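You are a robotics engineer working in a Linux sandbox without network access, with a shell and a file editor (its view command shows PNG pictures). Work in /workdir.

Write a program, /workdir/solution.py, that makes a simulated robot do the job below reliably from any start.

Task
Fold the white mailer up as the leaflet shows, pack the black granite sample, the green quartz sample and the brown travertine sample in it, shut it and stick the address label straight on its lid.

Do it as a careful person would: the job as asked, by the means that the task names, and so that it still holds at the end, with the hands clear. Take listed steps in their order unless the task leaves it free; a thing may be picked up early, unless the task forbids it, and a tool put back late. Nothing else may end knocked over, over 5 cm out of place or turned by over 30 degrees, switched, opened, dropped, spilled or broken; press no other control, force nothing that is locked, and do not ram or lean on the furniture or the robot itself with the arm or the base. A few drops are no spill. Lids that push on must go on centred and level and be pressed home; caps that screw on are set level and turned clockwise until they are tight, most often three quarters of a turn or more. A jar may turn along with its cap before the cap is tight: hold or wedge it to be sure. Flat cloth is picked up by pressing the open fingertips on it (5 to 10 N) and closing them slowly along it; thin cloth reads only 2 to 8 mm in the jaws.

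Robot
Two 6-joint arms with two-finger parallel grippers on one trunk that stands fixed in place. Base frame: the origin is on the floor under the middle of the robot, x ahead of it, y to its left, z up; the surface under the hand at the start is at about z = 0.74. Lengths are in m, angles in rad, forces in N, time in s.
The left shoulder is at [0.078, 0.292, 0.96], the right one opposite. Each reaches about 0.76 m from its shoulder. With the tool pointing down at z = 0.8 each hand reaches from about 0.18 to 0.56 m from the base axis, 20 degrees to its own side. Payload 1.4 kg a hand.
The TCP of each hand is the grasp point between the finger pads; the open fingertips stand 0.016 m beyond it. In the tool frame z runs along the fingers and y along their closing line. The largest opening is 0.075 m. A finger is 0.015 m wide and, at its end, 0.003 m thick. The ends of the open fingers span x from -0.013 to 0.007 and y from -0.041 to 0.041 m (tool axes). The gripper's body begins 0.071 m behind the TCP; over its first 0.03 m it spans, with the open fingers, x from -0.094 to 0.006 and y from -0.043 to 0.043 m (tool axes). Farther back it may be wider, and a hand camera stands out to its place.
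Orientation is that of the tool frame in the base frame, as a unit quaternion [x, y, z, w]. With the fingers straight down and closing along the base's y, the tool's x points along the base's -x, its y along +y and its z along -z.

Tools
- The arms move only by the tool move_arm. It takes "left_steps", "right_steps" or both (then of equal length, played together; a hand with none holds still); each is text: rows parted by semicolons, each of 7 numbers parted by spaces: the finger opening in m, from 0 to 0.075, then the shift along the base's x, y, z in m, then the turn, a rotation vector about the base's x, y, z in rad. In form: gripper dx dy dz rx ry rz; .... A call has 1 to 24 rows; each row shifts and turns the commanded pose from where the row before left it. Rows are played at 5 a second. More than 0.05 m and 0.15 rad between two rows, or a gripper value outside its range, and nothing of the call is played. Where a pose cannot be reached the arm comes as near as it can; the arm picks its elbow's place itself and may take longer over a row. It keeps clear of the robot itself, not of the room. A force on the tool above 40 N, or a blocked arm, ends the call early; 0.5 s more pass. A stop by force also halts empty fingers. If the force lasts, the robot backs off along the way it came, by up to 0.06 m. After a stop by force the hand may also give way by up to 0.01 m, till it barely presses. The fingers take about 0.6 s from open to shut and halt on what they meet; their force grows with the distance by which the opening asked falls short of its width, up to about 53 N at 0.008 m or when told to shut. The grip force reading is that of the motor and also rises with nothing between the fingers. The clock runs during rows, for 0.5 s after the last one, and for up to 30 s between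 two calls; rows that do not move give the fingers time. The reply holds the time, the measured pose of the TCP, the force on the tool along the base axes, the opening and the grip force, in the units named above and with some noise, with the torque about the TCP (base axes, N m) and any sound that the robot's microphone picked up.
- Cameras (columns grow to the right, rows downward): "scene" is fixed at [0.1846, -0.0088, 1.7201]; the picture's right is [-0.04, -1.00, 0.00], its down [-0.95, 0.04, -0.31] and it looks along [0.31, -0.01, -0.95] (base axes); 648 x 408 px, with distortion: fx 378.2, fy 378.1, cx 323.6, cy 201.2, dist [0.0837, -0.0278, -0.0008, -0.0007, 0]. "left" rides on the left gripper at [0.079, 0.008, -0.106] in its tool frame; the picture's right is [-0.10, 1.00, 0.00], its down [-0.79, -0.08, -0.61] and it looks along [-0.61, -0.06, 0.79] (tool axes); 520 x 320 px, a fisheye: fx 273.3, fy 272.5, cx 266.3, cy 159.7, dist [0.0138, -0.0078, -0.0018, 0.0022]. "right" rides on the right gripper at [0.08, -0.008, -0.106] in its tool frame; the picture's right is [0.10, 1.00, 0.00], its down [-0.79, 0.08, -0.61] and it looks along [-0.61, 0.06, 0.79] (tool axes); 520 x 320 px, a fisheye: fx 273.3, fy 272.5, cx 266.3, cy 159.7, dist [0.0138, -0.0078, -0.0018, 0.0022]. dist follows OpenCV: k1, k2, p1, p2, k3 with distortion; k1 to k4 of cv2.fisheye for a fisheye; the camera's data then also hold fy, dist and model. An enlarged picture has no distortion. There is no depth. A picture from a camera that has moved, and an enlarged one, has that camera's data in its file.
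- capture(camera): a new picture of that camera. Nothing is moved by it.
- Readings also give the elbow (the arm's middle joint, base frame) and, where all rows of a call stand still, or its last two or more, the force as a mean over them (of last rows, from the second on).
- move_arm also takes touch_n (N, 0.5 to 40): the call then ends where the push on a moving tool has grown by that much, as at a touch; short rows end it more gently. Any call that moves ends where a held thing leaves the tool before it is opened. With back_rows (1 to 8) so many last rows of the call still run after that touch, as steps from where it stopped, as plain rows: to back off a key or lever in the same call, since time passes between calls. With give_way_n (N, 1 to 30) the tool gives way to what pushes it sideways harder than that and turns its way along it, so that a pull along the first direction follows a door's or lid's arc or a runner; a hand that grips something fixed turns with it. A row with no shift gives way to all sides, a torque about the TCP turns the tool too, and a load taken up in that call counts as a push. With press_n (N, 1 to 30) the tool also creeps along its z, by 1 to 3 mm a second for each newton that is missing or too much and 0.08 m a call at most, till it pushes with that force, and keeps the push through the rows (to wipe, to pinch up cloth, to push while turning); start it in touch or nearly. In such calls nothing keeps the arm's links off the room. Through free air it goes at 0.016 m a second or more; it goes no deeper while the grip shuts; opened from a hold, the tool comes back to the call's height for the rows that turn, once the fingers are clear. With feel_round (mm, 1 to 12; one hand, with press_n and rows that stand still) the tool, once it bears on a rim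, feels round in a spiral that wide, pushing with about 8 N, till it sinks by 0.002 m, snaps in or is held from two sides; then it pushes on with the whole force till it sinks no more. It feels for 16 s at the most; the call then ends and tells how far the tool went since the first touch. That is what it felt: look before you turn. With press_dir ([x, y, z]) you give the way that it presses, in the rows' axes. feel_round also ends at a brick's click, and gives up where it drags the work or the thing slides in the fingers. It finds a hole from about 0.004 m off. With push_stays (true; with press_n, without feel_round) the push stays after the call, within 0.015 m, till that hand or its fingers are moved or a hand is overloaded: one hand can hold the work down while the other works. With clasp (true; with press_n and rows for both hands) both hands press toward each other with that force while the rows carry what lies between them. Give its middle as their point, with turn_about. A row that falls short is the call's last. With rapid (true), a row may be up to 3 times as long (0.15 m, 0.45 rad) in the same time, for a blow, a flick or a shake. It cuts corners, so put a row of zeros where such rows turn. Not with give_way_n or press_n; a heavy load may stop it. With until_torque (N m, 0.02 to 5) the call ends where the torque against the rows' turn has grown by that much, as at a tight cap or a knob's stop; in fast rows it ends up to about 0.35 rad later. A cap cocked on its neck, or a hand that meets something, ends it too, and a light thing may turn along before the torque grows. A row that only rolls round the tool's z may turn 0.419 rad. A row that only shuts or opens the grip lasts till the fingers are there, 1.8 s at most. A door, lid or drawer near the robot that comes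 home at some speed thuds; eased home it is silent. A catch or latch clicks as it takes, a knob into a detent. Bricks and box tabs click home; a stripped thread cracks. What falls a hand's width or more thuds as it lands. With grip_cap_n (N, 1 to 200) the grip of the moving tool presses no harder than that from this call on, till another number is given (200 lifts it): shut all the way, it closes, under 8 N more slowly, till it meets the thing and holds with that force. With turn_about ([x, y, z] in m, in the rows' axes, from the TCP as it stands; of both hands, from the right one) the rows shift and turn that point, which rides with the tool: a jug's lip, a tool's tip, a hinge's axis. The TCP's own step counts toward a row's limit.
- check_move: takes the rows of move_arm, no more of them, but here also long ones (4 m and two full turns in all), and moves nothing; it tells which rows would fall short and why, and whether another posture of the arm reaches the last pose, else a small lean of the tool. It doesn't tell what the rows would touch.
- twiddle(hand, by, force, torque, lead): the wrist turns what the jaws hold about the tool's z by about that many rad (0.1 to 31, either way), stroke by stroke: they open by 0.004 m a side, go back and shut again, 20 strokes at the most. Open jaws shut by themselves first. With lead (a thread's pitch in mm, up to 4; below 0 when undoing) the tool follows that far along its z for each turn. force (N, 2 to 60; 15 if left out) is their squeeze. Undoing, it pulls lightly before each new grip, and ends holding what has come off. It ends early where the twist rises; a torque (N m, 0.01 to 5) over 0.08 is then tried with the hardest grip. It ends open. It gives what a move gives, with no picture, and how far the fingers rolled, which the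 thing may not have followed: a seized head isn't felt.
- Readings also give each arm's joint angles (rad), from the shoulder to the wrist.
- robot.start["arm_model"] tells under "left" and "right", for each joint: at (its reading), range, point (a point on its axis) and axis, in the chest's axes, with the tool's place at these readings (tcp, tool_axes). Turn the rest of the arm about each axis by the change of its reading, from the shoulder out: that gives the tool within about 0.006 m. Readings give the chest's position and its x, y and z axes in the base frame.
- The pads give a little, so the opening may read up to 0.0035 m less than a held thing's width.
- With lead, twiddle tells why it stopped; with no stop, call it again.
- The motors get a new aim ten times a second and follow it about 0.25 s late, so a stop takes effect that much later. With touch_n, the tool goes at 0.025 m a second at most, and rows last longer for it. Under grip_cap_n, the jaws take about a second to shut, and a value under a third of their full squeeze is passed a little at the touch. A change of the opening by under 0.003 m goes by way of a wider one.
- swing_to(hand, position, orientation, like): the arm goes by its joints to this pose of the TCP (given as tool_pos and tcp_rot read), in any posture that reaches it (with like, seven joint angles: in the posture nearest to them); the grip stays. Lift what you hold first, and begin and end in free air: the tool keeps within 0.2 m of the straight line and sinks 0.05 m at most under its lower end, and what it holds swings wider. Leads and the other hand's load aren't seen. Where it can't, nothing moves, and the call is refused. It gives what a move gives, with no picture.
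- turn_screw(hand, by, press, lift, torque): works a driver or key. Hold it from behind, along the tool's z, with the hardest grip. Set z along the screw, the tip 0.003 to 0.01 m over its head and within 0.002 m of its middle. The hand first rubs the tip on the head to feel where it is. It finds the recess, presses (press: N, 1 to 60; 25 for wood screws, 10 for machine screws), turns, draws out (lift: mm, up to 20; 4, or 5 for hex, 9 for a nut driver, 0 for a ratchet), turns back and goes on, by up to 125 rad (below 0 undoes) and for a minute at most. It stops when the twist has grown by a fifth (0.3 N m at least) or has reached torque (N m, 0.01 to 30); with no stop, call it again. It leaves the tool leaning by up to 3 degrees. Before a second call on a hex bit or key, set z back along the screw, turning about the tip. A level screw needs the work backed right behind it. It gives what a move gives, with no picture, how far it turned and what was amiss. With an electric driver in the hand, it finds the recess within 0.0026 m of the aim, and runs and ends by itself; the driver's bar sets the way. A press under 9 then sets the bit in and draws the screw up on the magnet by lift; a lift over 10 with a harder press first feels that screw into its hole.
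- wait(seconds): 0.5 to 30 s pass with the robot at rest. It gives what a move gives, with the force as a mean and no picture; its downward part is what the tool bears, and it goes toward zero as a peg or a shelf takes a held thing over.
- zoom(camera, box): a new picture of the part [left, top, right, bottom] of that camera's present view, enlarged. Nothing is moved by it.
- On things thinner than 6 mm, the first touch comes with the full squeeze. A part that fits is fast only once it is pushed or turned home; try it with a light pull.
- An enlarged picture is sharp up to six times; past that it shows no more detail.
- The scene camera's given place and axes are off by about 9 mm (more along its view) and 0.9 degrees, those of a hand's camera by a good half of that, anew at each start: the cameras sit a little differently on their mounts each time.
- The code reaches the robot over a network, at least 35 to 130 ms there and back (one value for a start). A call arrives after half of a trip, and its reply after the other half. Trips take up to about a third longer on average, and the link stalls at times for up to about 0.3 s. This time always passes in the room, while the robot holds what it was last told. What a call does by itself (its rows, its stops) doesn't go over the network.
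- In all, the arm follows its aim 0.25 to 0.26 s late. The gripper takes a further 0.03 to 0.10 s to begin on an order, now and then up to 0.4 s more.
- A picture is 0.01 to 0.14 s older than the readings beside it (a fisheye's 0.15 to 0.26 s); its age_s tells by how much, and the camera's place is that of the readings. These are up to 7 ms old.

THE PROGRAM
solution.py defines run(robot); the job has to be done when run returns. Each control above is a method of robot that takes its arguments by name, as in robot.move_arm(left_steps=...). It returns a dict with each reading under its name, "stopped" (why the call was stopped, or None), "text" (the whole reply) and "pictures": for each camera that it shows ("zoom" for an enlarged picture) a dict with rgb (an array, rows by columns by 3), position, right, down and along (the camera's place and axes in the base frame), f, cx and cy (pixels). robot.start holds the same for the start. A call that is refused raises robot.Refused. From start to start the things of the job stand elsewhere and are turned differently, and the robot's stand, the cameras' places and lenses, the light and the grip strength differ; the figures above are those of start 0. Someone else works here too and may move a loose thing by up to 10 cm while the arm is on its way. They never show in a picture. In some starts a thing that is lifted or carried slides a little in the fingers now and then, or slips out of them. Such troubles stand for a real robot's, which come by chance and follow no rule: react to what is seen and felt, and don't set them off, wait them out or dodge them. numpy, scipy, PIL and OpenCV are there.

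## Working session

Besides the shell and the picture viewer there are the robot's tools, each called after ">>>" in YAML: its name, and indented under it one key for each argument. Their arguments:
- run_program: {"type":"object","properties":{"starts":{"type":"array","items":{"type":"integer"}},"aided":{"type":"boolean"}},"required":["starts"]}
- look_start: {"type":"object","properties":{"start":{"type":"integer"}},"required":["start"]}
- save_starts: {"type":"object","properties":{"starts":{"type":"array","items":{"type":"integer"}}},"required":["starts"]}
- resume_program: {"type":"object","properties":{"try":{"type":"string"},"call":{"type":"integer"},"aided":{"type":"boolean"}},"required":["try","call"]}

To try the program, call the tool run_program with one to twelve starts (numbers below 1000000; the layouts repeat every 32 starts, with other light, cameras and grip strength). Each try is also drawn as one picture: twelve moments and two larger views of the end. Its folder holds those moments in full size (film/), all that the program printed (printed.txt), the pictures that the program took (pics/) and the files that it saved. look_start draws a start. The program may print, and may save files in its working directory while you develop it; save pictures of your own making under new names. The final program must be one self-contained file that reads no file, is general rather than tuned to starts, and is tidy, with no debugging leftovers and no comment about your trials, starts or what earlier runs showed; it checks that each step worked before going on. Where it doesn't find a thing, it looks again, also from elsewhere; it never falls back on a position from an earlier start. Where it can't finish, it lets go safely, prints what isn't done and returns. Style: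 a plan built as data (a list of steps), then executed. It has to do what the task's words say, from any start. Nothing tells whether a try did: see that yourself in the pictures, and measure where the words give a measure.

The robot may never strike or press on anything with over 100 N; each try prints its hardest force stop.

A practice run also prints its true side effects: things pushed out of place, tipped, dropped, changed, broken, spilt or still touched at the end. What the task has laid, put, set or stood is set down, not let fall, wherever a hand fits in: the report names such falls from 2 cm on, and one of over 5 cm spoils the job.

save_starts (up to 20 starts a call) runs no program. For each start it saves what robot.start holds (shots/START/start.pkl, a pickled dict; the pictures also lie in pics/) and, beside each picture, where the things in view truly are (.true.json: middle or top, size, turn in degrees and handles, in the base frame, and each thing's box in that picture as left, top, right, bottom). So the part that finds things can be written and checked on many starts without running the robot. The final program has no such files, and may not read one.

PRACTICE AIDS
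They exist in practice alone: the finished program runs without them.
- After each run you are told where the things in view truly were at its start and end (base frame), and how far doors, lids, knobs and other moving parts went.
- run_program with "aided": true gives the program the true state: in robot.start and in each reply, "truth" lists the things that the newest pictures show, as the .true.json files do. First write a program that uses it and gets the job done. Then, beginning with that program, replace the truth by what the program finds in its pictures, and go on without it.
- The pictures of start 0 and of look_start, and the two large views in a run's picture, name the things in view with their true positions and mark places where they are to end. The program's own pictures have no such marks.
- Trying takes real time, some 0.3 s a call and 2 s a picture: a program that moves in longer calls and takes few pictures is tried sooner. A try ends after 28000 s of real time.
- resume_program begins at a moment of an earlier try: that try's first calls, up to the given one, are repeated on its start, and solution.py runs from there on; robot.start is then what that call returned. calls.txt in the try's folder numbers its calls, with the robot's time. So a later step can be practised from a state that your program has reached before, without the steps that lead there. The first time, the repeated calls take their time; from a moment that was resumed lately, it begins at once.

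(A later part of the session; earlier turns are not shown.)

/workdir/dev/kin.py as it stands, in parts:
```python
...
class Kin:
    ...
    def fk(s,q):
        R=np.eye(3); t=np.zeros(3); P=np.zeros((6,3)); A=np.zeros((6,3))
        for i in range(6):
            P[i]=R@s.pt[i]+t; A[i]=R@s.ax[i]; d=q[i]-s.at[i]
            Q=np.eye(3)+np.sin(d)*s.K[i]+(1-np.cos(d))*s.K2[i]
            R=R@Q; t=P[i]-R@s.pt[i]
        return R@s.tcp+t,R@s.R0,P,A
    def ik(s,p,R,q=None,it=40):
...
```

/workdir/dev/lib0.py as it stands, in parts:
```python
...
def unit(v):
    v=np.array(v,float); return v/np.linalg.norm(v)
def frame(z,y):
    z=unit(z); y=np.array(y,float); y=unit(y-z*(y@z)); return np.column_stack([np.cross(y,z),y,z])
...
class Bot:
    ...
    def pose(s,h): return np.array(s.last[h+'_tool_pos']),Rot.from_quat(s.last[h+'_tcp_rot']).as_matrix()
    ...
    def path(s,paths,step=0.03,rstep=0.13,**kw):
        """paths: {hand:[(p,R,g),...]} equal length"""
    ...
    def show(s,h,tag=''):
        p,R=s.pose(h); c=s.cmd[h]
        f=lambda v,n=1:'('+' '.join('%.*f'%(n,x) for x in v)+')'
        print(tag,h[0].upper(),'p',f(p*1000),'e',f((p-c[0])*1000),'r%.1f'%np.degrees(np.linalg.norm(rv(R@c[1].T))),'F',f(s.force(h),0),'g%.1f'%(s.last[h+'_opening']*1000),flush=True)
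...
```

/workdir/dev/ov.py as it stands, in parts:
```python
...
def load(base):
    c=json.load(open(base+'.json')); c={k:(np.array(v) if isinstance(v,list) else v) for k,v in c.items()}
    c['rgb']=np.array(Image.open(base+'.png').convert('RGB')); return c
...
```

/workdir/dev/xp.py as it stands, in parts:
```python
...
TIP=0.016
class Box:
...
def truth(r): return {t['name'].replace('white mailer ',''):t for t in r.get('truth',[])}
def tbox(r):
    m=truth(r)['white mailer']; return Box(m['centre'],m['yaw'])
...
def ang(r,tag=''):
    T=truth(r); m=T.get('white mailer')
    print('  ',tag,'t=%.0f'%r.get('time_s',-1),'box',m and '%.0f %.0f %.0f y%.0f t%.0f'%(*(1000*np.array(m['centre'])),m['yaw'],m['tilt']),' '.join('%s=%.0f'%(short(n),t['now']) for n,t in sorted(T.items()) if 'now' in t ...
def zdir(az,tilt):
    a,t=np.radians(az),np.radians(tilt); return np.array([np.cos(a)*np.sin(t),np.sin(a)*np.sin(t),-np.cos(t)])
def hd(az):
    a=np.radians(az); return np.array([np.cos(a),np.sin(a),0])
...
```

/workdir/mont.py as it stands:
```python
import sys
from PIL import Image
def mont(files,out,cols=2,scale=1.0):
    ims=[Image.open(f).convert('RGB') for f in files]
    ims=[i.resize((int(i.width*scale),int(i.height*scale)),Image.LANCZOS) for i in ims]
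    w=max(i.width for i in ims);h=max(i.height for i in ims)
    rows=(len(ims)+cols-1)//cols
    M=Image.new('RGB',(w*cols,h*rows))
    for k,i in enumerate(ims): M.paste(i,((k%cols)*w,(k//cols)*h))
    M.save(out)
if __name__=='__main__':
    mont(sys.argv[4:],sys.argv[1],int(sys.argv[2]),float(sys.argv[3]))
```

```bash
cd /workdir; R=$(ls -d runs/* | tail -1); cat $R/log.txt | cut -c1-700
```

```text
50.06578560535998 20.234003532290274 -100.98582473403717 -0.2942153275650148 0.8719905358800408 {'stopped': None, 'text': 'right hand would fall short: row 2, 3, 4, 5, 6, 7, 8, 9, 10, 11, 12, 13, 14, 15, 16, 17, 18, 19, 20, 21, 22, 23, 24 (row 2: joint 6 at its end (1 is at the shoulder); short by 0.015 m and 0.506 rad; no clear posture reaches the last pose from here)', 'right hand would fall short': 'row 2, 3, 4, 5, 6, 7, 8, 9, 10, 11, 12, 13, 14, 15, 16, 17, 18, 19, 20, 21, 22, 23, 24 (row 2: joint 6 at its end (1 is at the shoulder); short by 0.015 m and 0.506 rad; no clear posture reaches the last pose from here)', 'pictures': {}}
80.4031135005494 45.49768318253849 50.48924341647964 -0.10973125298710198 0.8902608635681653 {'stopped': None, 'text': "right hand would fall short: row 22, 23, 24 (row 22: the arm would meet the robot's body; short by 0.009 m and 0.0 rad; no clear posture reaches the last pose from here; it does with the tool turned by [-0.227, -0.087, -0.122] rad about the base axes)", 'right hand would fall short': "row 22, 23, 24 (row 22: the arm would meet the robot's body; short by 0.009 m and 0.0 rad; no clear posture reaches the last pose from here; it does with the tool turned by [-0.227, -0.087, -0.122] rad about the base axes)", 'pictures': {}}
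69.74389095336853 0.20538751276110712 78.62894084926526 -0.2882450486430875 0.8594483169644916 {'stopped': None, 'text': "right hand would fall short: row 17, 18, 19, 20, 21, 22, 23, 24 (row 17: the arm would meet the robot's body; short by 0.004 m and 0.0 rad; no clear posture reaches the last pose from here)", 'right hand would fall short': "row 17, 18, 19, 20, 21, 22, 23, 24 (row 17: the arm would meet the robot's body; short by 0.004 m and 0.0 rad; no clear posture reaches the last pose from here)", 'pictures': {}}
-0.6778817337185075 64.73841917624149 9.12146845480018 -0.19510083831191533 0.8134030831796488 {'stopped': None, 'text': 'right hand would fall short: row 9, 10, 11, 12, 13, 14, 15, 16, 17, 18, 19, 20, 21, 22, 23, 24 (row 9: joint 3 at its end (1 is at the shoulder); short by 0.01 m and 0.0 rad; no clear posture reaches the last pose from here)', 'right hand would fall short': 'row 9, 10, 11, 12, 13, 14, 15, 16, 17, 18, 19, 20, 21, 22, 23, 24 (row 9: joint 3 at its end (1 is at the shoulder); short by 0.01 m and 0.0 rad; no clear posture reaches the last pose from here)', 'pictures': {}}
-16.884836173999073 9.321245737467295 37.53737123259867 -0.07348367094901248 0.8423077667221881 {'stopped': None, 'text': "right hand would fall short: row 18, 19, 20, 21, 22, 23, 24 (row 18: the arm would meet the robot's body; short by 0.003 m and 0.0 rad; no clear posture reaches the last pose from here)", 'right hand would fall short': "row 18, 19, 20, 21, 22, 23, 24 (row 18: the arm would meet the robot's body; short by 0.003 m and 0.0 rad; no clear posture reaches the last pose from here)", 'pictures': {}}
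22.204530968807177 74.79074518419083 105.78377453077061 -0.06006030543175686 0.8475688914401724 {'stopped': None, 'text': 'right hand would fall short: row 2, 3, 4, 5, 6, 7, 8, 9, 10, 11, 12, 13, 14, 15, 16, 17, 18, 19, 20, 21, 22, 23, 24 (row 2: joint 4 at its end (1 is at the shoulder); short by 0.009 m and 0.07 rad; no clear posture reaches the last pose from here)', 'right hand would fall short': 'row 2, 3, 4, 5, 6, 7, 8, 9, 10, 11, 12, 13, 14, 15, 16, 17, 18, 19, 20, 21, 22, 23, 24 (row 2: joint 4 at its end (1 is at the shoulder); short by 0.009 m and 0.07 rad; no clear posture reaches the last pose from here)', 'pictures': {}}
69.62036156654358
```

```bash
cd /workdir; cat > dev/geo.py <<'EOF'
from kin import *
PROF=np.array([[0,-6,2.5],[10,-17,5],[20,-27,7],[35,-42,13],[50,-62,21],[58,-88,25],[70,-94,28]],float)
def finger_pts(step=5):
    out=[]
    for d in np.arange(0,70.1,step):
        xb=np.interp(d,PROF[:,0],PROF[:,1]); t=np.interp(d,PROF[:,0],PROF[:,2])
        for x in np.linspace(xb,6,max(2,int((6-xb)/step/1.5)+1)):
            out+= [[x,0,16-d],[x,t,16-d]]
    return np.array(out)
def boxpts(x,y,z,step=12):
    a=[np.linspace(*r,max(2,int(abs(r[1]-r[0])/step)+1)) for r in (x,y,z)]
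    P=np.stack(np.meshgrid(*a),-1).reshape(-1,3)
    m=np.zeros(len(P),bool)
    for i,r in enumerate((x,y,z)): m|=np.isclose(P[:,i],r[0])|np.isclose(P[:,i],r[1])
    return P[m]
def cyl(c,ax,r,l0,l1,step=15):
    ax=unit(ax); u=unit(np.cross(ax,[0.3,0.5,0.81])); v=np.cross(ax,u); n=max(6,int(2*np.pi*r/step)); t=np.arange(n)*2*np.pi/n
    return np.concatenate([np.array(c)+l*ax+r*(np.cos(t)[:,None]*u+np.sin(t)[:,None]*v) for l in np.linspace(l0,l1,max(2,int(abs(l1-l0)/step)+1))])
FP=finger_pts()
BODY=np.vstack([boxpts((-94,6),(-45,45),(-80,-54)),cyl([-44,0,0],[0,0,1],31,-200,-80),boxpts((-94,-70),(-16,16),(-110,-80))])
def hand_pts(g,h='right',parts=False):
    f1=FP+[0,g*500,0]; f2=f1*[1,-1,1]
    s=-1 if h=='right' else 1
    cam=np.vstack([boxpts((-14,80),(s*8-5,s*8+5),(-124,-114)),boxpts((72,100),(s*8-13,s*8+13),(-128,-102))])
    if parts: return dict(f1=f1/1000,f2=f2/1000,body=BODY/1000,cam=cam/1000)
    return np.vstack([f1,f2,BODY,cam])/1000
def arm_caps(k,q):
    p,R,P,A=k.fk(q)
    j5=P[4]-A[4]*((P[4]-P[3])@A[4])
    return [(P[1],P[2],0.04),(P[2],P[3],0.04),(P[3]-A[3]*0.02,P[3]+A[3]*0.02,0.033),(P[3],j5,0.035),(j5,P[4]+(P[4]-j5)*0.7,0.033)]
EOF
python3 - <<'EOF'
import sys,re; sys.path.insert(0,'/workdir/dev')
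from geo import *
st=pickle.load(open('shots/0/start.pkl','rb')); k=Kin(st,'right')
D=pickle.load(open('runs/008_start0/body.pkl','rb'))
from collections import Counter
C=Counter(); S=[]
for p,R,t in D:
    m=re.search(r'\(row (\d+): ([^;]*); short by ([\d.]+) m',t)
    if not m: C['ok']+=1; continue
    C[m.group(2)[:30]]+=1
    if 'body' in m.group(2) and int(m.group(1))>2:
        pp=p-[0.012*(int(m.group(1))-2)-float(m.group(3)),0,0]
        q,e=k.ik(pp,R,[0.3,0.5,1.2,0.5,1.57,0]); S.append((pp,R,q,e))
print(C)
def dbox(P,lo,hi): return np.linalg.norm(np.maximum(0,np.maximum(lo-P,P-hi)),axis=1)
def dist(s,x,z0,z1):
    pp,R,q,e=s; lo=np.array([-0.1,-0.42,z0]); hi=np.array([x,0.42,z1])
    o={n:dbox(pp+v@R.T,lo,hi).min() for n,v in hand_pts(0,parts=True).items()}
    for i,(a,b,r) in enumerate(arm_caps(k,q)[1:]): o['c%d'%i]=dbox(a+np.linspace(0,1,8)[:,None]*(b-a),lo,hi).min()-r
    return o
best=[]
for x in (0.10,):
  for z0 in (0.7,0.8,0.84,0.86,0.87,0.88):
    for z1 in (0.88,0.893,0.91,0.93):
        d=np.array([min(dist(s,x,z0,z1).values()) for s in S]); best.append((np.std(d),np.median(d),z0,z1))
best.sort(); print(np.array(best[:4]))
for s in S[:40]:
    o=dist(s,0.10,*best[0][2:]); n=min(o,key=o.get); print(n,'%.0f'%(o[n]*1000),end='; ')
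EOF
```

```text
Counter({"the arm would meet the robot's": 105, 'joint 6 at its end (1 is at th': 18, 'joint 3 at its end (1 is at th': 12, 'joint 4 at its end (1 is at th': 9, 'ok': 4, 'joint 3, 4 at its end (1 is at': 2})
[[0.0236 0.0525 0.7    0.88  ]
 [0.0236 0.0525 0.8    0.88  ]
 [0.0241 0.0525 0.84   0.88  ]
 [0.0247 0.0525 0.86   0.88  ]]
cam 25; cam 84; cam 52; body 67; cam 5; f1 48; cam 8; body 77; cam 15; body 34; cam 59; cam 39; body 74; cam 0; cam 62; cam 87; cam 63; cam 63; cam 1; f1 59; cam 64; cam 19; cam 44; body 21; cam 49; cam 60; cam 33; c2 40; cam 65; body 72; cam 60; cam 56; c2 29; cam 3; c1 35; body 58; cam 65; cam 26; body 68; cam 52; 
```

```bash
cd /workdir; cat > /tmp/f.py <<'EOF'
import sys,re; sys.path.insert(0,'/workdir/dev')
from geo import *
from scipy.optimize import least_squares
st=pickle.load(open('shots/0/start.pkl','rb')); k=Kin(st,'right')
D=pickle.load(open('runs/008_start0/body.pkl','rb')); S=[]
for p,R,t in D:
    m=re.search(r'\(row (\d+): ([^;]*); short by ([\d.]+) m',t)
    if m and 'body' in m.group(2) and int(m.group(1))>2:
        pp=p-[0.012*(int(m.group(1))-2)-float(m.group(3)),0,0]
        q,e=k.ik(pp,R,[0.3,0.5,1.2,0.5,1.57,0]); S.append((pp,R,q,e))
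def dbox(P,lo,hi):
    d=np.maximum(lo-P,P-hi); return np.linalg.norm(np.maximum(0,d),axis=1)+np.minimum(0,d.max(1))
HP=hand_pts(0,parts=True)
W=[({n:pp+v@R.T for n,v in HP.items()},arm_caps(k,q)[1:]) for pp,R,q,e in S]
def dist(w,x,z0,z1,skip=()):
    lo=np.array([-0.1,-0.42,z0]); hi=np.array([x,0.42,z1])
    o={n:dbox(v,lo,hi).min() for n,v in w[0].items() if n not in skip}
    for i,(a,b,r) in enumerate(w[1]): o['c%d'%i]=dbox(a+np.linspace(0,1,8)[:,None]*(b-a),lo,hi).min()-r
    return o
for skip in ((),('cam',)):
  for x0 in ([0.16,0.86,0.89,0.01],[0.16,0.8,0.85,0.01]):
    r=least_squares(lambda v:[min(dist(w,*v[:3],skip).values())-v[3] for w in W],x0,loss='soft_l1',f_scale=0.003,diff_step=1e-3)
    print(skip,r.x,np.std(r.fun),np.percentile(r.fun,[0,10,50,90,100]))
EOF
python3 /tmp/f.py
```

```text
() [ 0.281   0.8611  0.8828 -0.0108] 0.005111849062447861 [-0.0348 -0.0001  0.      0.0005  0.0131]
() [ 0.2332  0.7633  0.9355 -0.062 ] 0.012853437559753657 [-0.0233 -0.0127  0.0001  0.0139  0.05  ]
('cam',) [ 0.3402  0.8054  0.9318 -0.063 ] 0.0047731817808714435 [-0.0321 -0.0002 -0.0001  0.0008  0.0122]
('cam',) [ 0.275  -0.8046  0.9556 -0.0868] 0.020396316673965912 [-0.0252 -0.0156  0.0007  0.0371  0.0658]
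```

```bash
cd /workdir; cat >> /tmp/f.py <<'EOF'
rows=[]
for w,s in zip(W,S):
    allp=np.vstack([v for n,v in w[0].items()]+[cyl(a,b-a,r,0,np.linalg.norm(b-a)) for a,b,r in w[1]])
    nc=np.vstack([v for n,v in w[0].items() if n!='cam']+[cyl(a,b-a,r,0,np.linalg.norm(b-a)) for a,b,r in w[1]])
    f=lambda P,a,b:(lambda m: P[m,0].min()*1000 if m.any() else 999)((P[:,2]>a)&(P[:,2]<b))
    rows.append([s[0][1]*1000,s[0][2]*1000]+[f(allp,a,a+0.03) for a in np.arange(0.78,0.98,0.03)]+[f(nc,a,a+0.03) for a in np.arange(0.78,0.98,0.03)])
rows=np.array(rows); print(np.percentile(rows,[0,5,25,50,75,90],axis=0).astype(int))
EOF
sed -i 's/^for skip in ((),(.cam.,)):/for skip in ():/' /tmp/f.py; python3 /tmp/f.py
```

```text
[[-297  750  160  159   45   38   41   48   47  168  169  141  104   86   85   72]
 [-284  761  166  163  106   85   69   69   75  183  175  158  128  105   99   98]
 [-220  792  208  177  163  135  110  105  111  239  196  174  156  154  147  136]
 [-117  836  999  205  174  162  154  152  146  999  243  190  172  169  165  160]
 [ -59  862  999  999  194  177  179  184  179  999  999  216  198  202  195  191]
 [  19  873  999  999  216  201  219  217  208  999  999  259  244  220  221  219]]
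```

```bash
cd /workdir; cat >> /tmp/f.py <<'EOF'
img=np.full((700,1400,3),255,np.uint8)
for w,s in zip(W,S):
    parts=dict(w[0]); parts['arm']=np.vstack([cyl(a,b-a,r,0,np.linalg.norm(b-a)) for a,b,r in w[1]])
    for n,P in parts.items():
        col={'cam':(255,0,0),'arm':(0,160,0)}.get(n,(0,0,0))
        for p in P[::2]:
            if p[2]<1.05: img[int(np.clip((1.05-p[2])*2000,0,699)),int(np.clip(p[0]*2000,0,699))]=col
            if 0.8<p[2]<0.9: img[int(np.clip((0.15-p[1])*1100,0,699)),700+int(np.clip(p[0]*2000,0,699))]=col
for x in range(0,35,5): cv2.line(img,(x*20,0),(x*20,699),(0,0,255)); cv2.line(img,(700+x*20,0),(700+x*20,699),(0,0,255))
for z in range(0,35,5): cv2.line(img,(0,z*20),(699,z*20),(0,0,255))
cv2.imwrite('/tmp/a.png',img[...,::-1]); print(max(s[3] for s in S))
EOF
python3 /tmp/f.py | tail -1
```

```text
2.9479022475440376e-05
```

View /tmp/a.png

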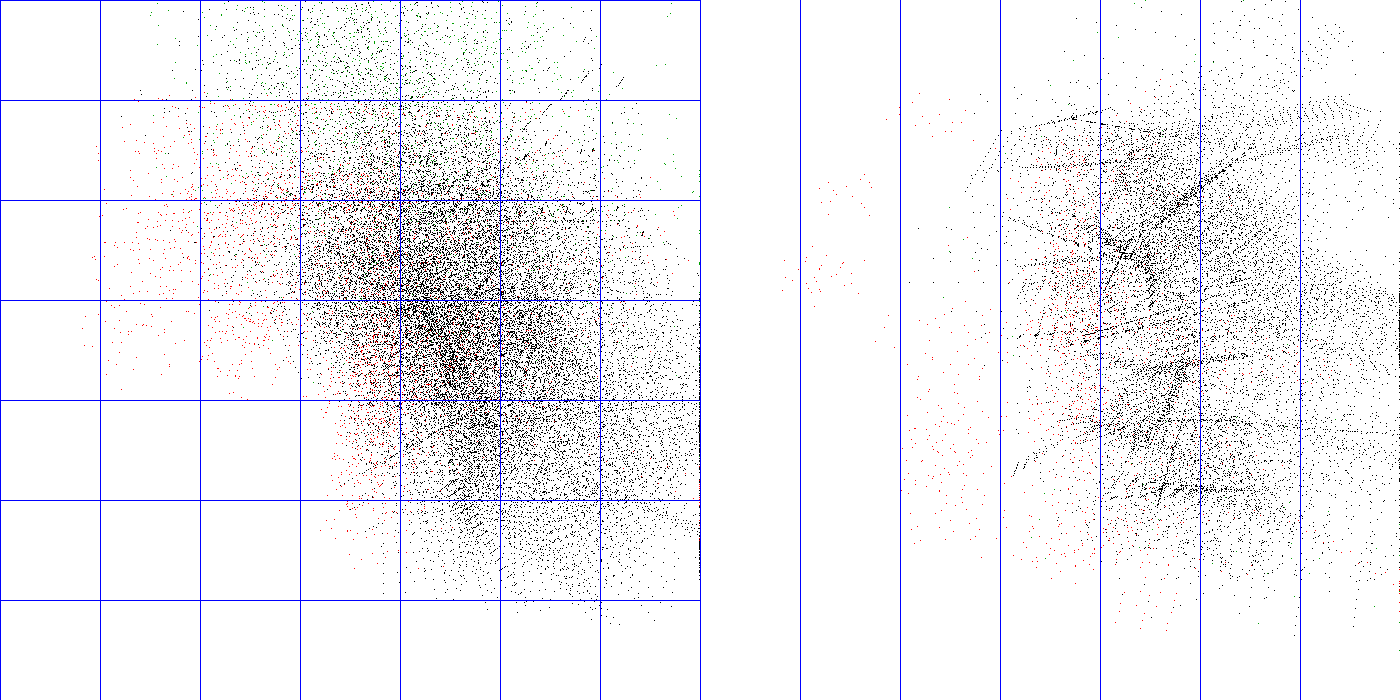

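```bash
cd /workdir
cat >> dev/geo.py <<'EOF'
from scipy.spatial import cKDTree
def all_pts(k,h,p,R,g,q=None):
    q,e=k.ik(p,R,[0.3,0.5,1.2,0.5,1.57,0] if q is None else q,it=80)
    H=p+hand_pts(g,h)@R.T
    A=np.vstack([cyl(a,b-a,r,0,np.linalg.norm(b-a),0.02) for a,b,r in arm_caps(k,q)[1:]])
    return q,e,H,A
def check(k,h,p,R,g=0,other=None):
    q,e,H,A=all_pts(k,h,p,R,g); P=np.vstack([H,A])
    m=np.min(np.minimum(q-k.lim[:,0],k.lim[:,1]-q))
    ch=np.linalg.norm(np.maximum(0,P[:,[0,2]]-[0.155,0.86]),axis=1).min()
    s='ik%.0f lim%.2f chest%.0f low%.0f'%(e*1000,m,ch*1000,(P[len(FP)*2:,2].min()-0.74)*1000)
    if other is not None: s+=' other%.0f'%(cKDTree(other).query(P)[0].min()*1000)
    return s+' q'+str(np.round(q,2)),P
EOF
sed -i 's/from kin import \*/from geo import */' dev/xp.py
python3 - <<'EOF'
import sys; sys.path.insert(0,'/workdir/dev')
from xp import *
st=pickle.load(open('shots/0/start.pkl','rb')); K={h:Kin(st,h) for h in ('left','right')}
B=Box([0.411,-0.019],-103)
s,L=check(K['left'],'left',*B.pose([0,45,3],zdir(-10,25),hd(90))); print(s)
for az in (100,130,160):
  for t in (25,40):
    for sg in (1,-1):
        print(az,t,sg,check(K['right'],'right',*B.pose([50,-140,-10],zdir(az,t),sg*hd(az)),0,L)[0],check(K['right'],'right',*B.pose([50,-10,48],zdir(az,t),sg*hd(az)),0,L)[0][:36])
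EOF
```

```text
ik0 lim0.58 chest200 low61 q[ 0.62  1.15  0.93  0.96  1.15 -1.17]
100 25 1 ik116 lim0.00 chest12 low34 other136 q[ 1.04  0.44  2.52 -0.03  1.96  2.06] ik36 lim0.00 chest148 low92 other8 q
100 25 -1 ik0 lim0.94 chest16 low34 other116 q[ 1.18  0.64  2.11  0.24  1.98 -0.37] ik0 lim1.14 chest153 low92 other8 q[
100 40 1 ik135 lim0.00 chest0 low15 other157 q[ 1.19  0.53  2.61 -0.26  2.22  2.06] ik37 lim0.00 chest100 low73 other29 
100 40 -1 ik0 lim0.86 chest0 low15 other152 q[ 1.3   0.7   2.17  0.09  2.25 -0.29] ik0 lim0.95 chest104 low73 other29 q
130 25 1 ik0 lim0.11 chest0 low34 other104 q[ 0.89  0.43  2.61 -0.29  1.74  1.95] ik0 lim0.45 chest128 low92 other6 q[
130 25 -1 ik0 lim0.67 chest0 low34 other136 q[ 1.17  0.52  2.39 -0.11  1.84 -0.92] ik0 lim0.77 chest120 low92 other6 q[
130 40 1 ik0 lim0.10 chest0 low15 other124 q[ 0.96  0.58  2.8  -0.87  1.88  1.96] ik0 lim0.45 chest96 low73 other26 q[
130 40 -1 ik0 lim0.49 chest0 low15 other154 q[ 1.26  0.59  2.56 -0.54  2.05 -0.91] ik0 lim0.63 chest95 low73 other26 q[
160 25 1 ik0 lim0.53 chest0 low34 other64 q[ 0.72  0.46  2.53 -0.27  1.46  1.32] ik0 lim0.99 chest117 low92 other3 q[
160 25 -1 ik0 lim0.49 chest0 low34 other85 q[ 1.06  0.45  2.57 -0.31  1.6  -1.51] ik0 lim0.18 chest112 low92 other8 q[
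160 40 1 ik0 lim0.32 chest0 low15 other80 q[ 0.68  0.59  2.74 -0.86  1.37  1.32] ik0 lim0.74 chest95 low73 other18 q[
160 40 -1 ik0 lim0.27 chest0 low15 other113 q[ 1.07  0.59  2.79 -0.94  1.62 -1.51] ik0 lim0.19 chest104 low73 other21 q
```

```bash
cd /workdir; cat > solution.py <<'EOF'
import sys; sys.path.insert(0,'/workdir/dev')
from xp import *
def run(robot):
    sys.stdout=open('log.txt','w')
    b=Bot(robot); cam=robot.start['pictures']['scene']; B=tbox(robot.start); ang(robot.start)
    b.go('right',[0.3,-0.25,0.95])
    z=zdir(-10,35); y=hd(90)
    b.go('left',*B.pose([-65,35,60],z,y),0.0)
    b.go('left',*B.pose([-65,35,-10],z,y),touch_n=7); b.rel('left',[0,0,-0.008]); b.show('left')
    z=zdir(100,25); y=-hd(100)
    def W(a,r=62,off=6):
        a=np.radians(a); return [65,-54-r*np.cos(a)-off*np.sin(a),1.5+r*np.sin(a)-off*np.cos(a)]
    b.go('right',*B.pose([65,-139,60],z,y),0.0); b.show('right')
    b.go('right',*B.pose([65,-139,-20],z,y)); b.show('right')
    b.go('right',*B.pose([65,-128,-20],z,y)); b.show('right'); ang(b.last)
    b.go('right',*B.pose([65,-122,-10],z,y),step=0.003); b.show('right'); ang(b.last)
    cur=-5
    for top in (15,30,60,90,120,135):
        b.path({'right':[(*B.pose(W(a),z,y),None) for a in np.arange(cur+5,top+1,5)]}); b.show('right','top %d'%top); ang(b.last)
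        if top in (90,135): robot.capture(camera='scene')
        cur=max(-5,top-55)
        b.path({'right':[(*B.pose(W(a),z,y),None) for a in np.arange(top-5,cur-1,-5)]}); ang(b.last,'rel')
        ang(robot.wait(seconds=5),'5s')
    for i in range(3): ang(robot.wait(seconds=20),'20s')
    robot.capture(camera='scene')
EOF
```

```text
(no output)
```

>>> run_program:
  starts: [0]
  aided: true

```text
start 0: the program ran to its end; ended at 145 s after 32 calls; force stops 0; side effects: sample box is still touched; picture: runs/009_start0/film.png
truly, at the start (base frame, m): white mailer middle [0.411, -0.019, 0.741], turned -103.0 degrees; black granite sample middle [0.384, 0.251, 0.748], turned 6.0 degrees; white mailer inside top [0.415, -0.02, 0.743], turned -103.0 degrees; green quartz sample middle [0.552, 0.275, 0.748], turned 57.0 degrees; brown travertine sample middle [0.618, 0.158, 0.748], turned -125.0 degrees; address label middle [0.633, -0.259, 0.8], turned -121.0 degrees; white mailer right front ear middle [0.301, -0.101, 0.741], turned to -0.0 degrees (shut 90.0, open 0.0); white mailer right outer wall middle [0.385, -0.137, 0.741], turned to -0.0 degrees (shut 90.0, open 0.0); white mailer right wall top middle [0.376, -0.177, 0.741], turned to 0.0 degrees (shut 90.0, open 0.0); white mailer front wall middle [0.322, 0.001, 0.741], turned to -0.0 degrees (shut 90.0, open 0.0); white mailer right inner wall middle [0.368, -0.216, 0.741], turned to 0.0 degrees (shut 90.0, open 0.0); white mailer right back ear middle [0.477, -0.14, 0.741], turned to 0.0 degrees (shut 90.0, open 0.0); white mailer back wall middle [0.501, -0.039, 0.741], turned to -0.0 degrees (shut 90.0, open 0.0); white mailer left front ear middle [0.346, 0.102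, 0.741], turned to -0.0 degrees (shut 90.0, open 0.0); white mailer left outer wall middle [0.438, 0.099, 0.741], turned to -0.0 degrees (shut 90.0, open 0.0); white mailer right lid wing middle [0.566, -0.156, 0.741], turned to 0.0 degrees (shut 90.0, open 0.0)
truly, at the end (base frame, m): white mailer middle [0.424, -0.03, 0.741], turned -94.0 degrees; black granite sample middle [0.384, 0.251, 0.748], turned 6.0 degrees; white mailer inside top [0.428, -0.03, 0.743], turned -94.0 degrees; green quartz sample middle [0.552, 0.275, 0.748], turned 57.0 degrees; brown travertine sample middle [0.618, 0.158, 0.748], turned -125.0 degrees; address label middle [0.633, -0.259, 0.8], turned -121.0 degrees; white mailer left outer wall middle [0.433, 0.091, 0.742], turned to 0.3 degrees (shut 90.0, open 0.0); white mailer left back ear middle [0.521, 0.068, 0.742], turned to 0.9 degrees (shut 90.0, open 0.0); white mailer front wall middle [0.333, -0.023, 0.742], turned to -0.0 degrees (shut 90.0, open 0.0); white mailer back wall middle [0.515, -0.036, 0.742], turned to 0.0 degrees (shut 90.0, open 0.0); white mailer left wall top middle [0.436, 0.132, 0.742], turned to 0.0 degrees (shut 90.0, open 0.0); white mailer right front ear middle [0.327, -0.127, 0.742], turned to 0.0 degrees (shut 90.0, open 0.0); white mailer left front ear middle [0.342, 0.081, 0.742], turned to 1.0 degrees (shut 90.0, open 0.0); white mailer left inner wall middle [0.439, 0.172, 0.742], turned to 0.0 degrees (shut 90.0, open 0.0); white mailer right outer wall middle [0.415, -0.15, 0.742], turned to -0.0 degrees (shut 90.0, open 0.0); white mailer left lid wing middle [0.611, 0.057, 0.742], turned to 0.9 degrees (shut 90.0, open 0.0)
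truly, parts that move: white mailer right front ear turns from 90 (shut) to 0 (open) degrees: -0 at the start, -0 to -0 on the way, 0 at the end; white mailer right outer wall turns from 90 (shut) to 0 (open) degrees: -0 at the start, -0.1 to -0 on the way, -0 at the end; white mailer right wall top turns from 90 (shut) to 0 (open) degrees: 0 at the start, 0 to 0.1 on the way, 0.1 at the end; white mailer front wall turns from 90 (shut) to 0 (open) degrees: -0 at the start, -0 to 14.1 on the way, -0 at the end; white mailer right inner wall turns from 90 (shut) to 0 (open) degrees: 0 at the start, 0 to 0 on the way, 0 at the end; white mailer right back ear turns from 90 (shut) to 0 (open) degrees: 0 at the start, 0 to 0 on the way, -0 at the end; white mailer back wall turns from 90 (shut) to 0 (open) degrees: -0 at the start, -0 to 6.7 on the way, 0 at the end; white mailer left front ear turns from 90 (shut) to 0 (open) degrees: -0 at the start, -0 to 1.1 on the way, 1 at the end
```

```bash
cd /workdir; R=$(ls -d runs/* | tail -1); cat $R/log.txt | cut -c1-200; python3 mont.py /tmp/a.png 2 1 $(ls $R/pics/*scene.png | tail -2)
```

```text
    t=0 box 411 -19 741 y-103 t0 
STOP stopped in row 3 (left hand): the force on the tool changed by as much
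 L p (461.2 43.0 758.4) e (-0.6 -0.1 6.0) r0.5 F (-1 3 10) g0.0
 R p (254.6 -52.8 814.2) e (0.4 -2.1 -0.3) r0.2 F (-2 -2 2) g0.0
 R p (254.7 -51.7 735.0) e (0.5 -1.0 0.5) r0.5 F (-0 -0 0) g0.0
 R p (263.5 -54.9 734.3) e (-1.4 -1.7 -0.2) r0.3 F (-3 -1 2) g0.0
    t=15 box 412 -19 741 y-102 t0 
 R p (266.7 -59.3 741.7) e (-4.1 -4.8 -2.8) r1.1 F (-1 -1 -2) g0.0
    t=16 box 413 -21 742 y-101 t0 FW=5
top 15 R p (270.3 -62.9 762.0) e (-6.8 -6.9 -4.3) r1.9 F (-2 -1 -2) g0.0
    t=17 box 415 -23 746 y-100 t3 BW=2 FW=9 LBE=2 LLW=2 LOW=2
   rel t=19 box 416 -23 741 y-99 t0 FW=3 LBE=1 LLW=1 LOW=1
   5s t=24 box 416 -23 741 y-99 t0 FW=3 LBE=1 LLW=1
top 30 R p (273.7 -65.3 777.0) e (-8.1 -8.2 -4.8) r2.2 F (-2 -1 -2) g0.0
    t=26 box 417 -24 749 y-99 t5 BW=4 FW=11 LBE=3 LLW=2 LOW=3
   rel t=28 box 417 -24 741 y-99 t0 LBE=1 LLW=1 LOW=1
   5s t=34 box 417 -24 741 y-99 t0 LBE=1 LLW=1 LOW=1
top 60 R p (287.3 -76.1 800.3) e (-14.4 -14.4 -6.4) r4.4 F (-5 -3 -3) g0.0
    t=37 box 425 -28 756 y-94 t9 BW=7 FW=14 LBE=5 LLW=5 LOW=6
   rel t=40 box 424 -29 741 y-94 t0 LBE=1 LFE=1 LLW=1
   5s t=46 box 424 -29 741 y-94 t0 LBE=1 LFE=1 LLW=1
top 90 R p (331.6 -70.0 818.6) e (0.4 -1.5 0.6) r0.6 F (-3 -2 1) g0.0
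    t=50 box 424 -29 741 y-94 t0 LBE=1 LFE=1 LLW=1
   rel t=53 box 424 -29 741 y-94 t0 LBE=1 LFE=1 LLW=1
   5s t=58 box 424 -29 741 y-94 t0 LBE=1 LFE=1 LLW=1
top 120 R p (361.8 -77.6 812.6) e (-0.4 -2.0 -0.1) r0.5 F (-2 -2 0) g0.0
    t=62 box 424 -29 741 y-94 t0 LBE=1 LFE=1
   rel t=65 box 424 -29 741 y-94 t0 LBE=1 LFE=1 LLW=1
   5s t=71 box 424 -29 741 y-94 t0 LBE=1 LFE=1 LLW=1
top 135 R p (375.3 -80.2 804.2) e (-0.3 -1.5 0.1) r0.5 F (-2 -2 0) g0.0
    t=74 box 424 -29 741 y-94 t0 LBE=1 LFE=1
   rel t=77 box 424 -29 741 y-94 t0 LBE=1 LFE=1 LLW=1
   5s t=83 box 424 -29 741 y-94 t0 LBE=1 LFE=1 LLW=1
   20s t=103 box 424 -29 741 y-94 t0 LBE=1 LFE=1 LLW=1
   20s t=124 box 424 -30 741 y-94 t0 LBE=1 LFE=1 LLW=1
   20s t=144 box 424 -30 741 y-94 t0 LBE=1 LFE=1 LLW=1
```

```bash
cd /workdir
cat > solution.py <<'EOF'
import sys; sys.path.insert(0,'/workdir/dev')
from xp import *
def run(robot):
    sys.stdout=open('log.txt','w')
    b=Bot(robot); cam=robot.start['pictures']['scene']; B=tbox(robot.start); ang(robot.start)
    b.path({'left':[([0.3,0.25,0.95],DOWN,None)],'right':[([0.3,-0.25,0.95],DOWN,None)]})
    z=zdir(-10,35); y=hd(90)
    b.go('left',*B.pose([5,0,60],z,y),0.0)
    b.go('left',*B.pose([5,0,-10],z,y),touch_n=7); b.rel('left',[0,0,-0.010]); b.show('left')
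    U=25
    for side,lean,g in ((25,8,0.03),(0,8,0.03),(25,15,0.0)):
        Rl=rm(np.radians([lean,0,0]))@frame(zdir(180,side),[0,-1,0])
        def P(t):
            R=B.R@Rl; return B.w(t)-R[:,2]*TIP-R[:,1]*g/2,R
        b.go('right',*P([U,-145,40]),g)
        b.go('right',*P([U,-145,-15]),touch_n=6); b.show('right')
        h=(b.pose('right')[0]-P([U,-145,0])[0])[2]*1000; print('table at %.1f'%h)
        for t in ([-130,-1],[-118,-1],[-118,3],[-118,7],[-118,12],[-116,20]):
            b.go('right',*P([U,t[0],h+t[1]]),step=0.002); b.show('right',str(t)); ang(b.last)
            if t[0]>-120 and t[1] in(-1,7,20): robot.zoom(camera='right',box=[160,80,360,220])
        fw=truth(b.last)['front wall']['now']
        if fw>4: break
        b.go('right',*P([U,-145,40])); B=tbox(b.last)
    else: return
    def W(a,r=64):
        a=np.radians(a); return [U,-54-r*np.cos(a),h+r*np.sin(a)]
    cur=20
    for top in (30,60,90,120):
        b.path({'right':[(*P(W(a)),None) for a in np.arange(cur+5,top+1,5)]}); b.show('right','top %d'%top); ang(b.last); cur=top
        robot.capture(camera='right')
EOF
```

```text
(no output)
```

>>> run_program:
  starts: [11]
  aided: true

```text
start 11: the program ran to its end; ended at 55 s after 40 calls; force stops 0; side effects: sample box is still touched; picture: runs/010_start11/film.png
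truly, at the start (base frame, m): white mailer middle [0.435, -0.012, 0.741], turned -107.0 degrees; black granite sample middle [0.443, 0.299, 0.748], turned 85.0 degrees; white mailer inside top [0.439, -0.013, 0.743], turned -107.0 degrees; green quartz sample middle [0.372, 0.223, 0.748], turned -61.0 degrees; brown travertine sample middle [0.627, 0.273, 0.748], turned -52.0 degrees; address label middle [0.496, -0.267, 0.8], turned -105.0 degrees; label feeder middle [0.53, -0.276, 0.77], turned -105.0 degrees; white mailer right inner wall middle [0.375, -0.205, 0.741], turned to 0.0 degrees (shut 90.0, open 0.0); white mailer right wall top middle [0.387, -0.166, 0.741], turned to 0.0 degrees (shut 90.0, open 0.0); white mailer right outer wall middle [0.399, -0.127, 0.741], turned to -0.0 degrees (shut 90.0, open 0.0); white mailer right back ear middle [0.49, -0.138, 0.741], turned to 0.0 degrees (shut 90.0, open 0.0); white mailer right lid wing middle [0.578, -0.16, 0.741], turned to 0.0 degrees (shut 90.0, open 0.0); white mailer right front ear middle [0.318, -0.084, 0.741], turned to -0.0 degrees (shut 90.0, open 0.0)
truly, at the end (base frame, m): white mailer middle [0.452, -0.018, 0.742], turned -104.0 degrees; black granite sample middle [0.443, 0.299, 0.748], turned 85.0 degrees; white mailer inside top [0.456, -0.019, 0.743], turned -104.0 degrees; green quartz sample middle [0.372, 0.223, 0.748], turned -61.0 degrees; brown travertine sample middle [0.627, 0.273, 0.748], turned -52.0 degrees; address label middle [0.496, -0.267, 0.8], turned -105.0 degrees; white mailer front wall middle [0.363, 0.004, 0.742], turned to 0.3 degrees (shut 90.0, open 0.0); white mailer back wall middle [0.541, -0.039, 0.742], turned to -0.0 degrees (shut 90.0,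 open 0.0); white mailer right front ear middle [0.34, -0.097, 0.742], turned to 0.0 degrees (shut 90.0, open 0.0); white mailer left outer wall middle [0.481, 0.1, 0.742], turned to 0.0 degrees (shut 90.0, open 0.0); white mailer right outer wall middle [0.423, -0.135, 0.742], turned to 0.0 degrees (shut 90.0, open 0.0); white mailer left front ear middle [0.389, 0.105, 0.742], turned to 0.0 degrees (shut 90.0, open 0.0); white mailer left back ear middle [0.564, 0.062, 0.742], turned to 0.0 degrees (shut 90.0, open 0.0); white mailer right back ear middle [0.515, -0.14, 0.742], turned to 0.0 degrees (shut 90.0, open 0.0); white mailer left wall top middle [0.49, 0.14, 0.742], turned to 0.0 degrees (shut 90.0, open 0.0); white mailer right wall top middle [0.414, -0.175, 0.742], turned to -0.0 degrees (shut 90.0, open 0.0)
truly, parts that move: white mailer right inner wall turns from 90 (shut) to 0 (open) degrees: 0 at the start, 0 to 0 on the way, 0 at the end; white mailer right wall top turns from 90 (shut) to 0 (open) degrees: 0 at the start, 0 to 0 on the way, -0 at the end; white mailer right outer wall turns from 90 (shut) to 0 (open) degrees: -0 at the start, -0 to -0 on the way, 0 at the end; white mailer right back ear turns from 90 (shut) to 0 (open) degrees: 0 at the start, 0 to 0 on the way, 0 at the end; white mailer right lid wing turns from 90 (shut) to 0 (open) degrees: 0 at the start, 0 to 0 on the way, 0 at the end; white mailer right front ear turns from 90 (shut) to 0 (open) degrees: -0 at the start, -0 to -0 on the way, 0 at the end; white mailer left front ear turns from 90 (shut) to 0 (open) degrees: -0 at the start, -0 to -0 on the way, 0 at the end; white mailer left inner wall turns from 90 (shut) to 0 (open) degrees: 0 at the start, 0 to 0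 on the way, 0 at the end
```

```bash
cd /workdir; R=$(ls -d runs/* | tail -1); cat $R/log.txt | cut -c1-200; python3 mont.py /tmp/a.png 3 0.8 $(ls $R/pics/*.png | tail -n +4) $R/film/11*
```

```text
    t=0 box 435 -12 741 y-107 t0 
STOP stopped in row 3 (left hand): the force on the tool changed by as much
 L p (435.9 -10.1 760.5) e (-0.8 0.2 7.3) r0.4 F (1 2 13) g0.0
STOP stopped in row 2 (right hand): the force on the tool changed by as muc
 R p (296.4 -4.5 762.0) e (0.0 0.0 0.0) r0.0 F (-0 -1 2) g30.5
table at 5.6
[-130, -1] R p (301.9 -6.5 760.6) e (-11.8 1.6 -0.4) r3.0 F (-6 -2 10) g30.8
    t=18 box 435 -12 741 y-107 t0 
[-118, -1] R p (308.8 -8.4 760.0) e (-16.3 3.2 -1.0) r4.5 F (-8 -2 12) g30.8
    t=20 box 435 -12 741 y-107 t0 
[-118, 3] R p (315.0 -10.4 762.0) e (-10.1 1.2 -3.0) r2.9 F (-1 3 -1) g30.8
    t=21 box 436 -12 741 y-107 t0 
[-118, 7] R p (316.4 -11.6 764.8) e (-8.7 0.0 -4.2) r2.5 F (-3 1 -2) g30.8
    t=22 box 438 -13 741 y-107 t0 FW=2
[-118, 12] R p (321.2 -12.3 772.0) e (-3.9 -0.7 -2.0) r1.1 F (-1 1 -1) g30.5
    t=24 box 439 -14 741 y-106 t0 FW=1
[-116, 20] R p (326.5 -11.1 780.3) e (-0.6 1.1 -1.7) r0.3 F (-1 0 -1) g30.5
    t=25 box 439 -14 741 y-106 t0 FW=1
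STOP stopped in row 2 (right hand): the force on the tool changed by as muc
 R p (305.3 -0.9 759.5) e (0.0 0.0 0.0) r0.0 F (-0 -1 4) g30.5
table at 1.6
[-130, -1] R p (317.5 -5.3 759.9) e (-1.8 0.4 1.4) r0.2 F (-3 -1 -1) g30.5
    t=32 box 439 -14 742 y-106 t0 FW=1
[-118, -1] R p (325.2 -9.8 759.4) e (-5.6 -0.8 0.9) r1.1 F (-1 1 -1) g30.5
    t=34 box 446 -16 741 y-105 t0 
[-118, 3] R p (326.4 -9.5 761.6) e (-4.4 -0.5 -0.9) r1.1 F (-0 0 -2) g30.5
    t=36 box 447 -16 741 y-105 t0 
[-118, 7] R p (329.2 -8.8 766.0) e (-1.6 0.2 -0.5) r0.5 F (-2 -2 0) g30.5
    t=36 box 447 -16 742 y-105 t0 
[-118, 12] R p (328.8 -8.4 771.1) e (-2.0 0.6 -0.4) r0.3 F (1 1 -1) g30.5
    t=38 box 447 -16 741 y-105 t0 
[-116, 20] R p (331.2 -8.6 778.0) e (-1.5 0.9 -1.5) r0.3 F (0 0 -2) g30.5
    t=40 box 447 -16 741 y-105 t0 
STOP stopped in row 2 (right hand): the force on the tool changed by as muc
 R p (295.5 -9.3 758.6) e (0.0 0.0 0.0) r0.0 F (-2 0 2) g0.0
table at 4.6
[-130, -1] R p (298.0 -10.7 757.5) e (-11.6 1.4 -0.1) r2.9 F (-11 -4 21) g0.0
    t=47 box 447 -16 741 y-105 t0 
[-118, -1] R p (299.5 -11.9 757.6) e (-21.7 3.3 0.0) r6.0 F (-14 -4 27) g0.0
    t=49 box 447 -16 741 y-105 t0 
[-118, 3] R p (299.9 -11.7 758.8) e (-21.3 3.5 -2.8) r6.1 F (-9 1 12) g0.0
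    t=50 box 447 -16 741 y-105 t0 
[-118, 7] R p (316.8 -15.0 763.9) e (-4.4 0.2 -1.7) r1.4 F (2 2 -1) g0.0
    t=51 box 452 -18 742 y-104 t0 
[-118, 12] R p (320.4 -12.9 770.0) e (-0.8 2.3 -0.6) r0.5 F (1 -1 -2) g0.0
    t=52 box 452 -18 742 y-104 t0 
[-116, 20] R p (322.6 -13.9 777.8) e (-0.5 1.8 -0.8) r0.5 F (1 -0 -1) g0.0
    t=54 box 452 -18 742 y-104 t0 
```

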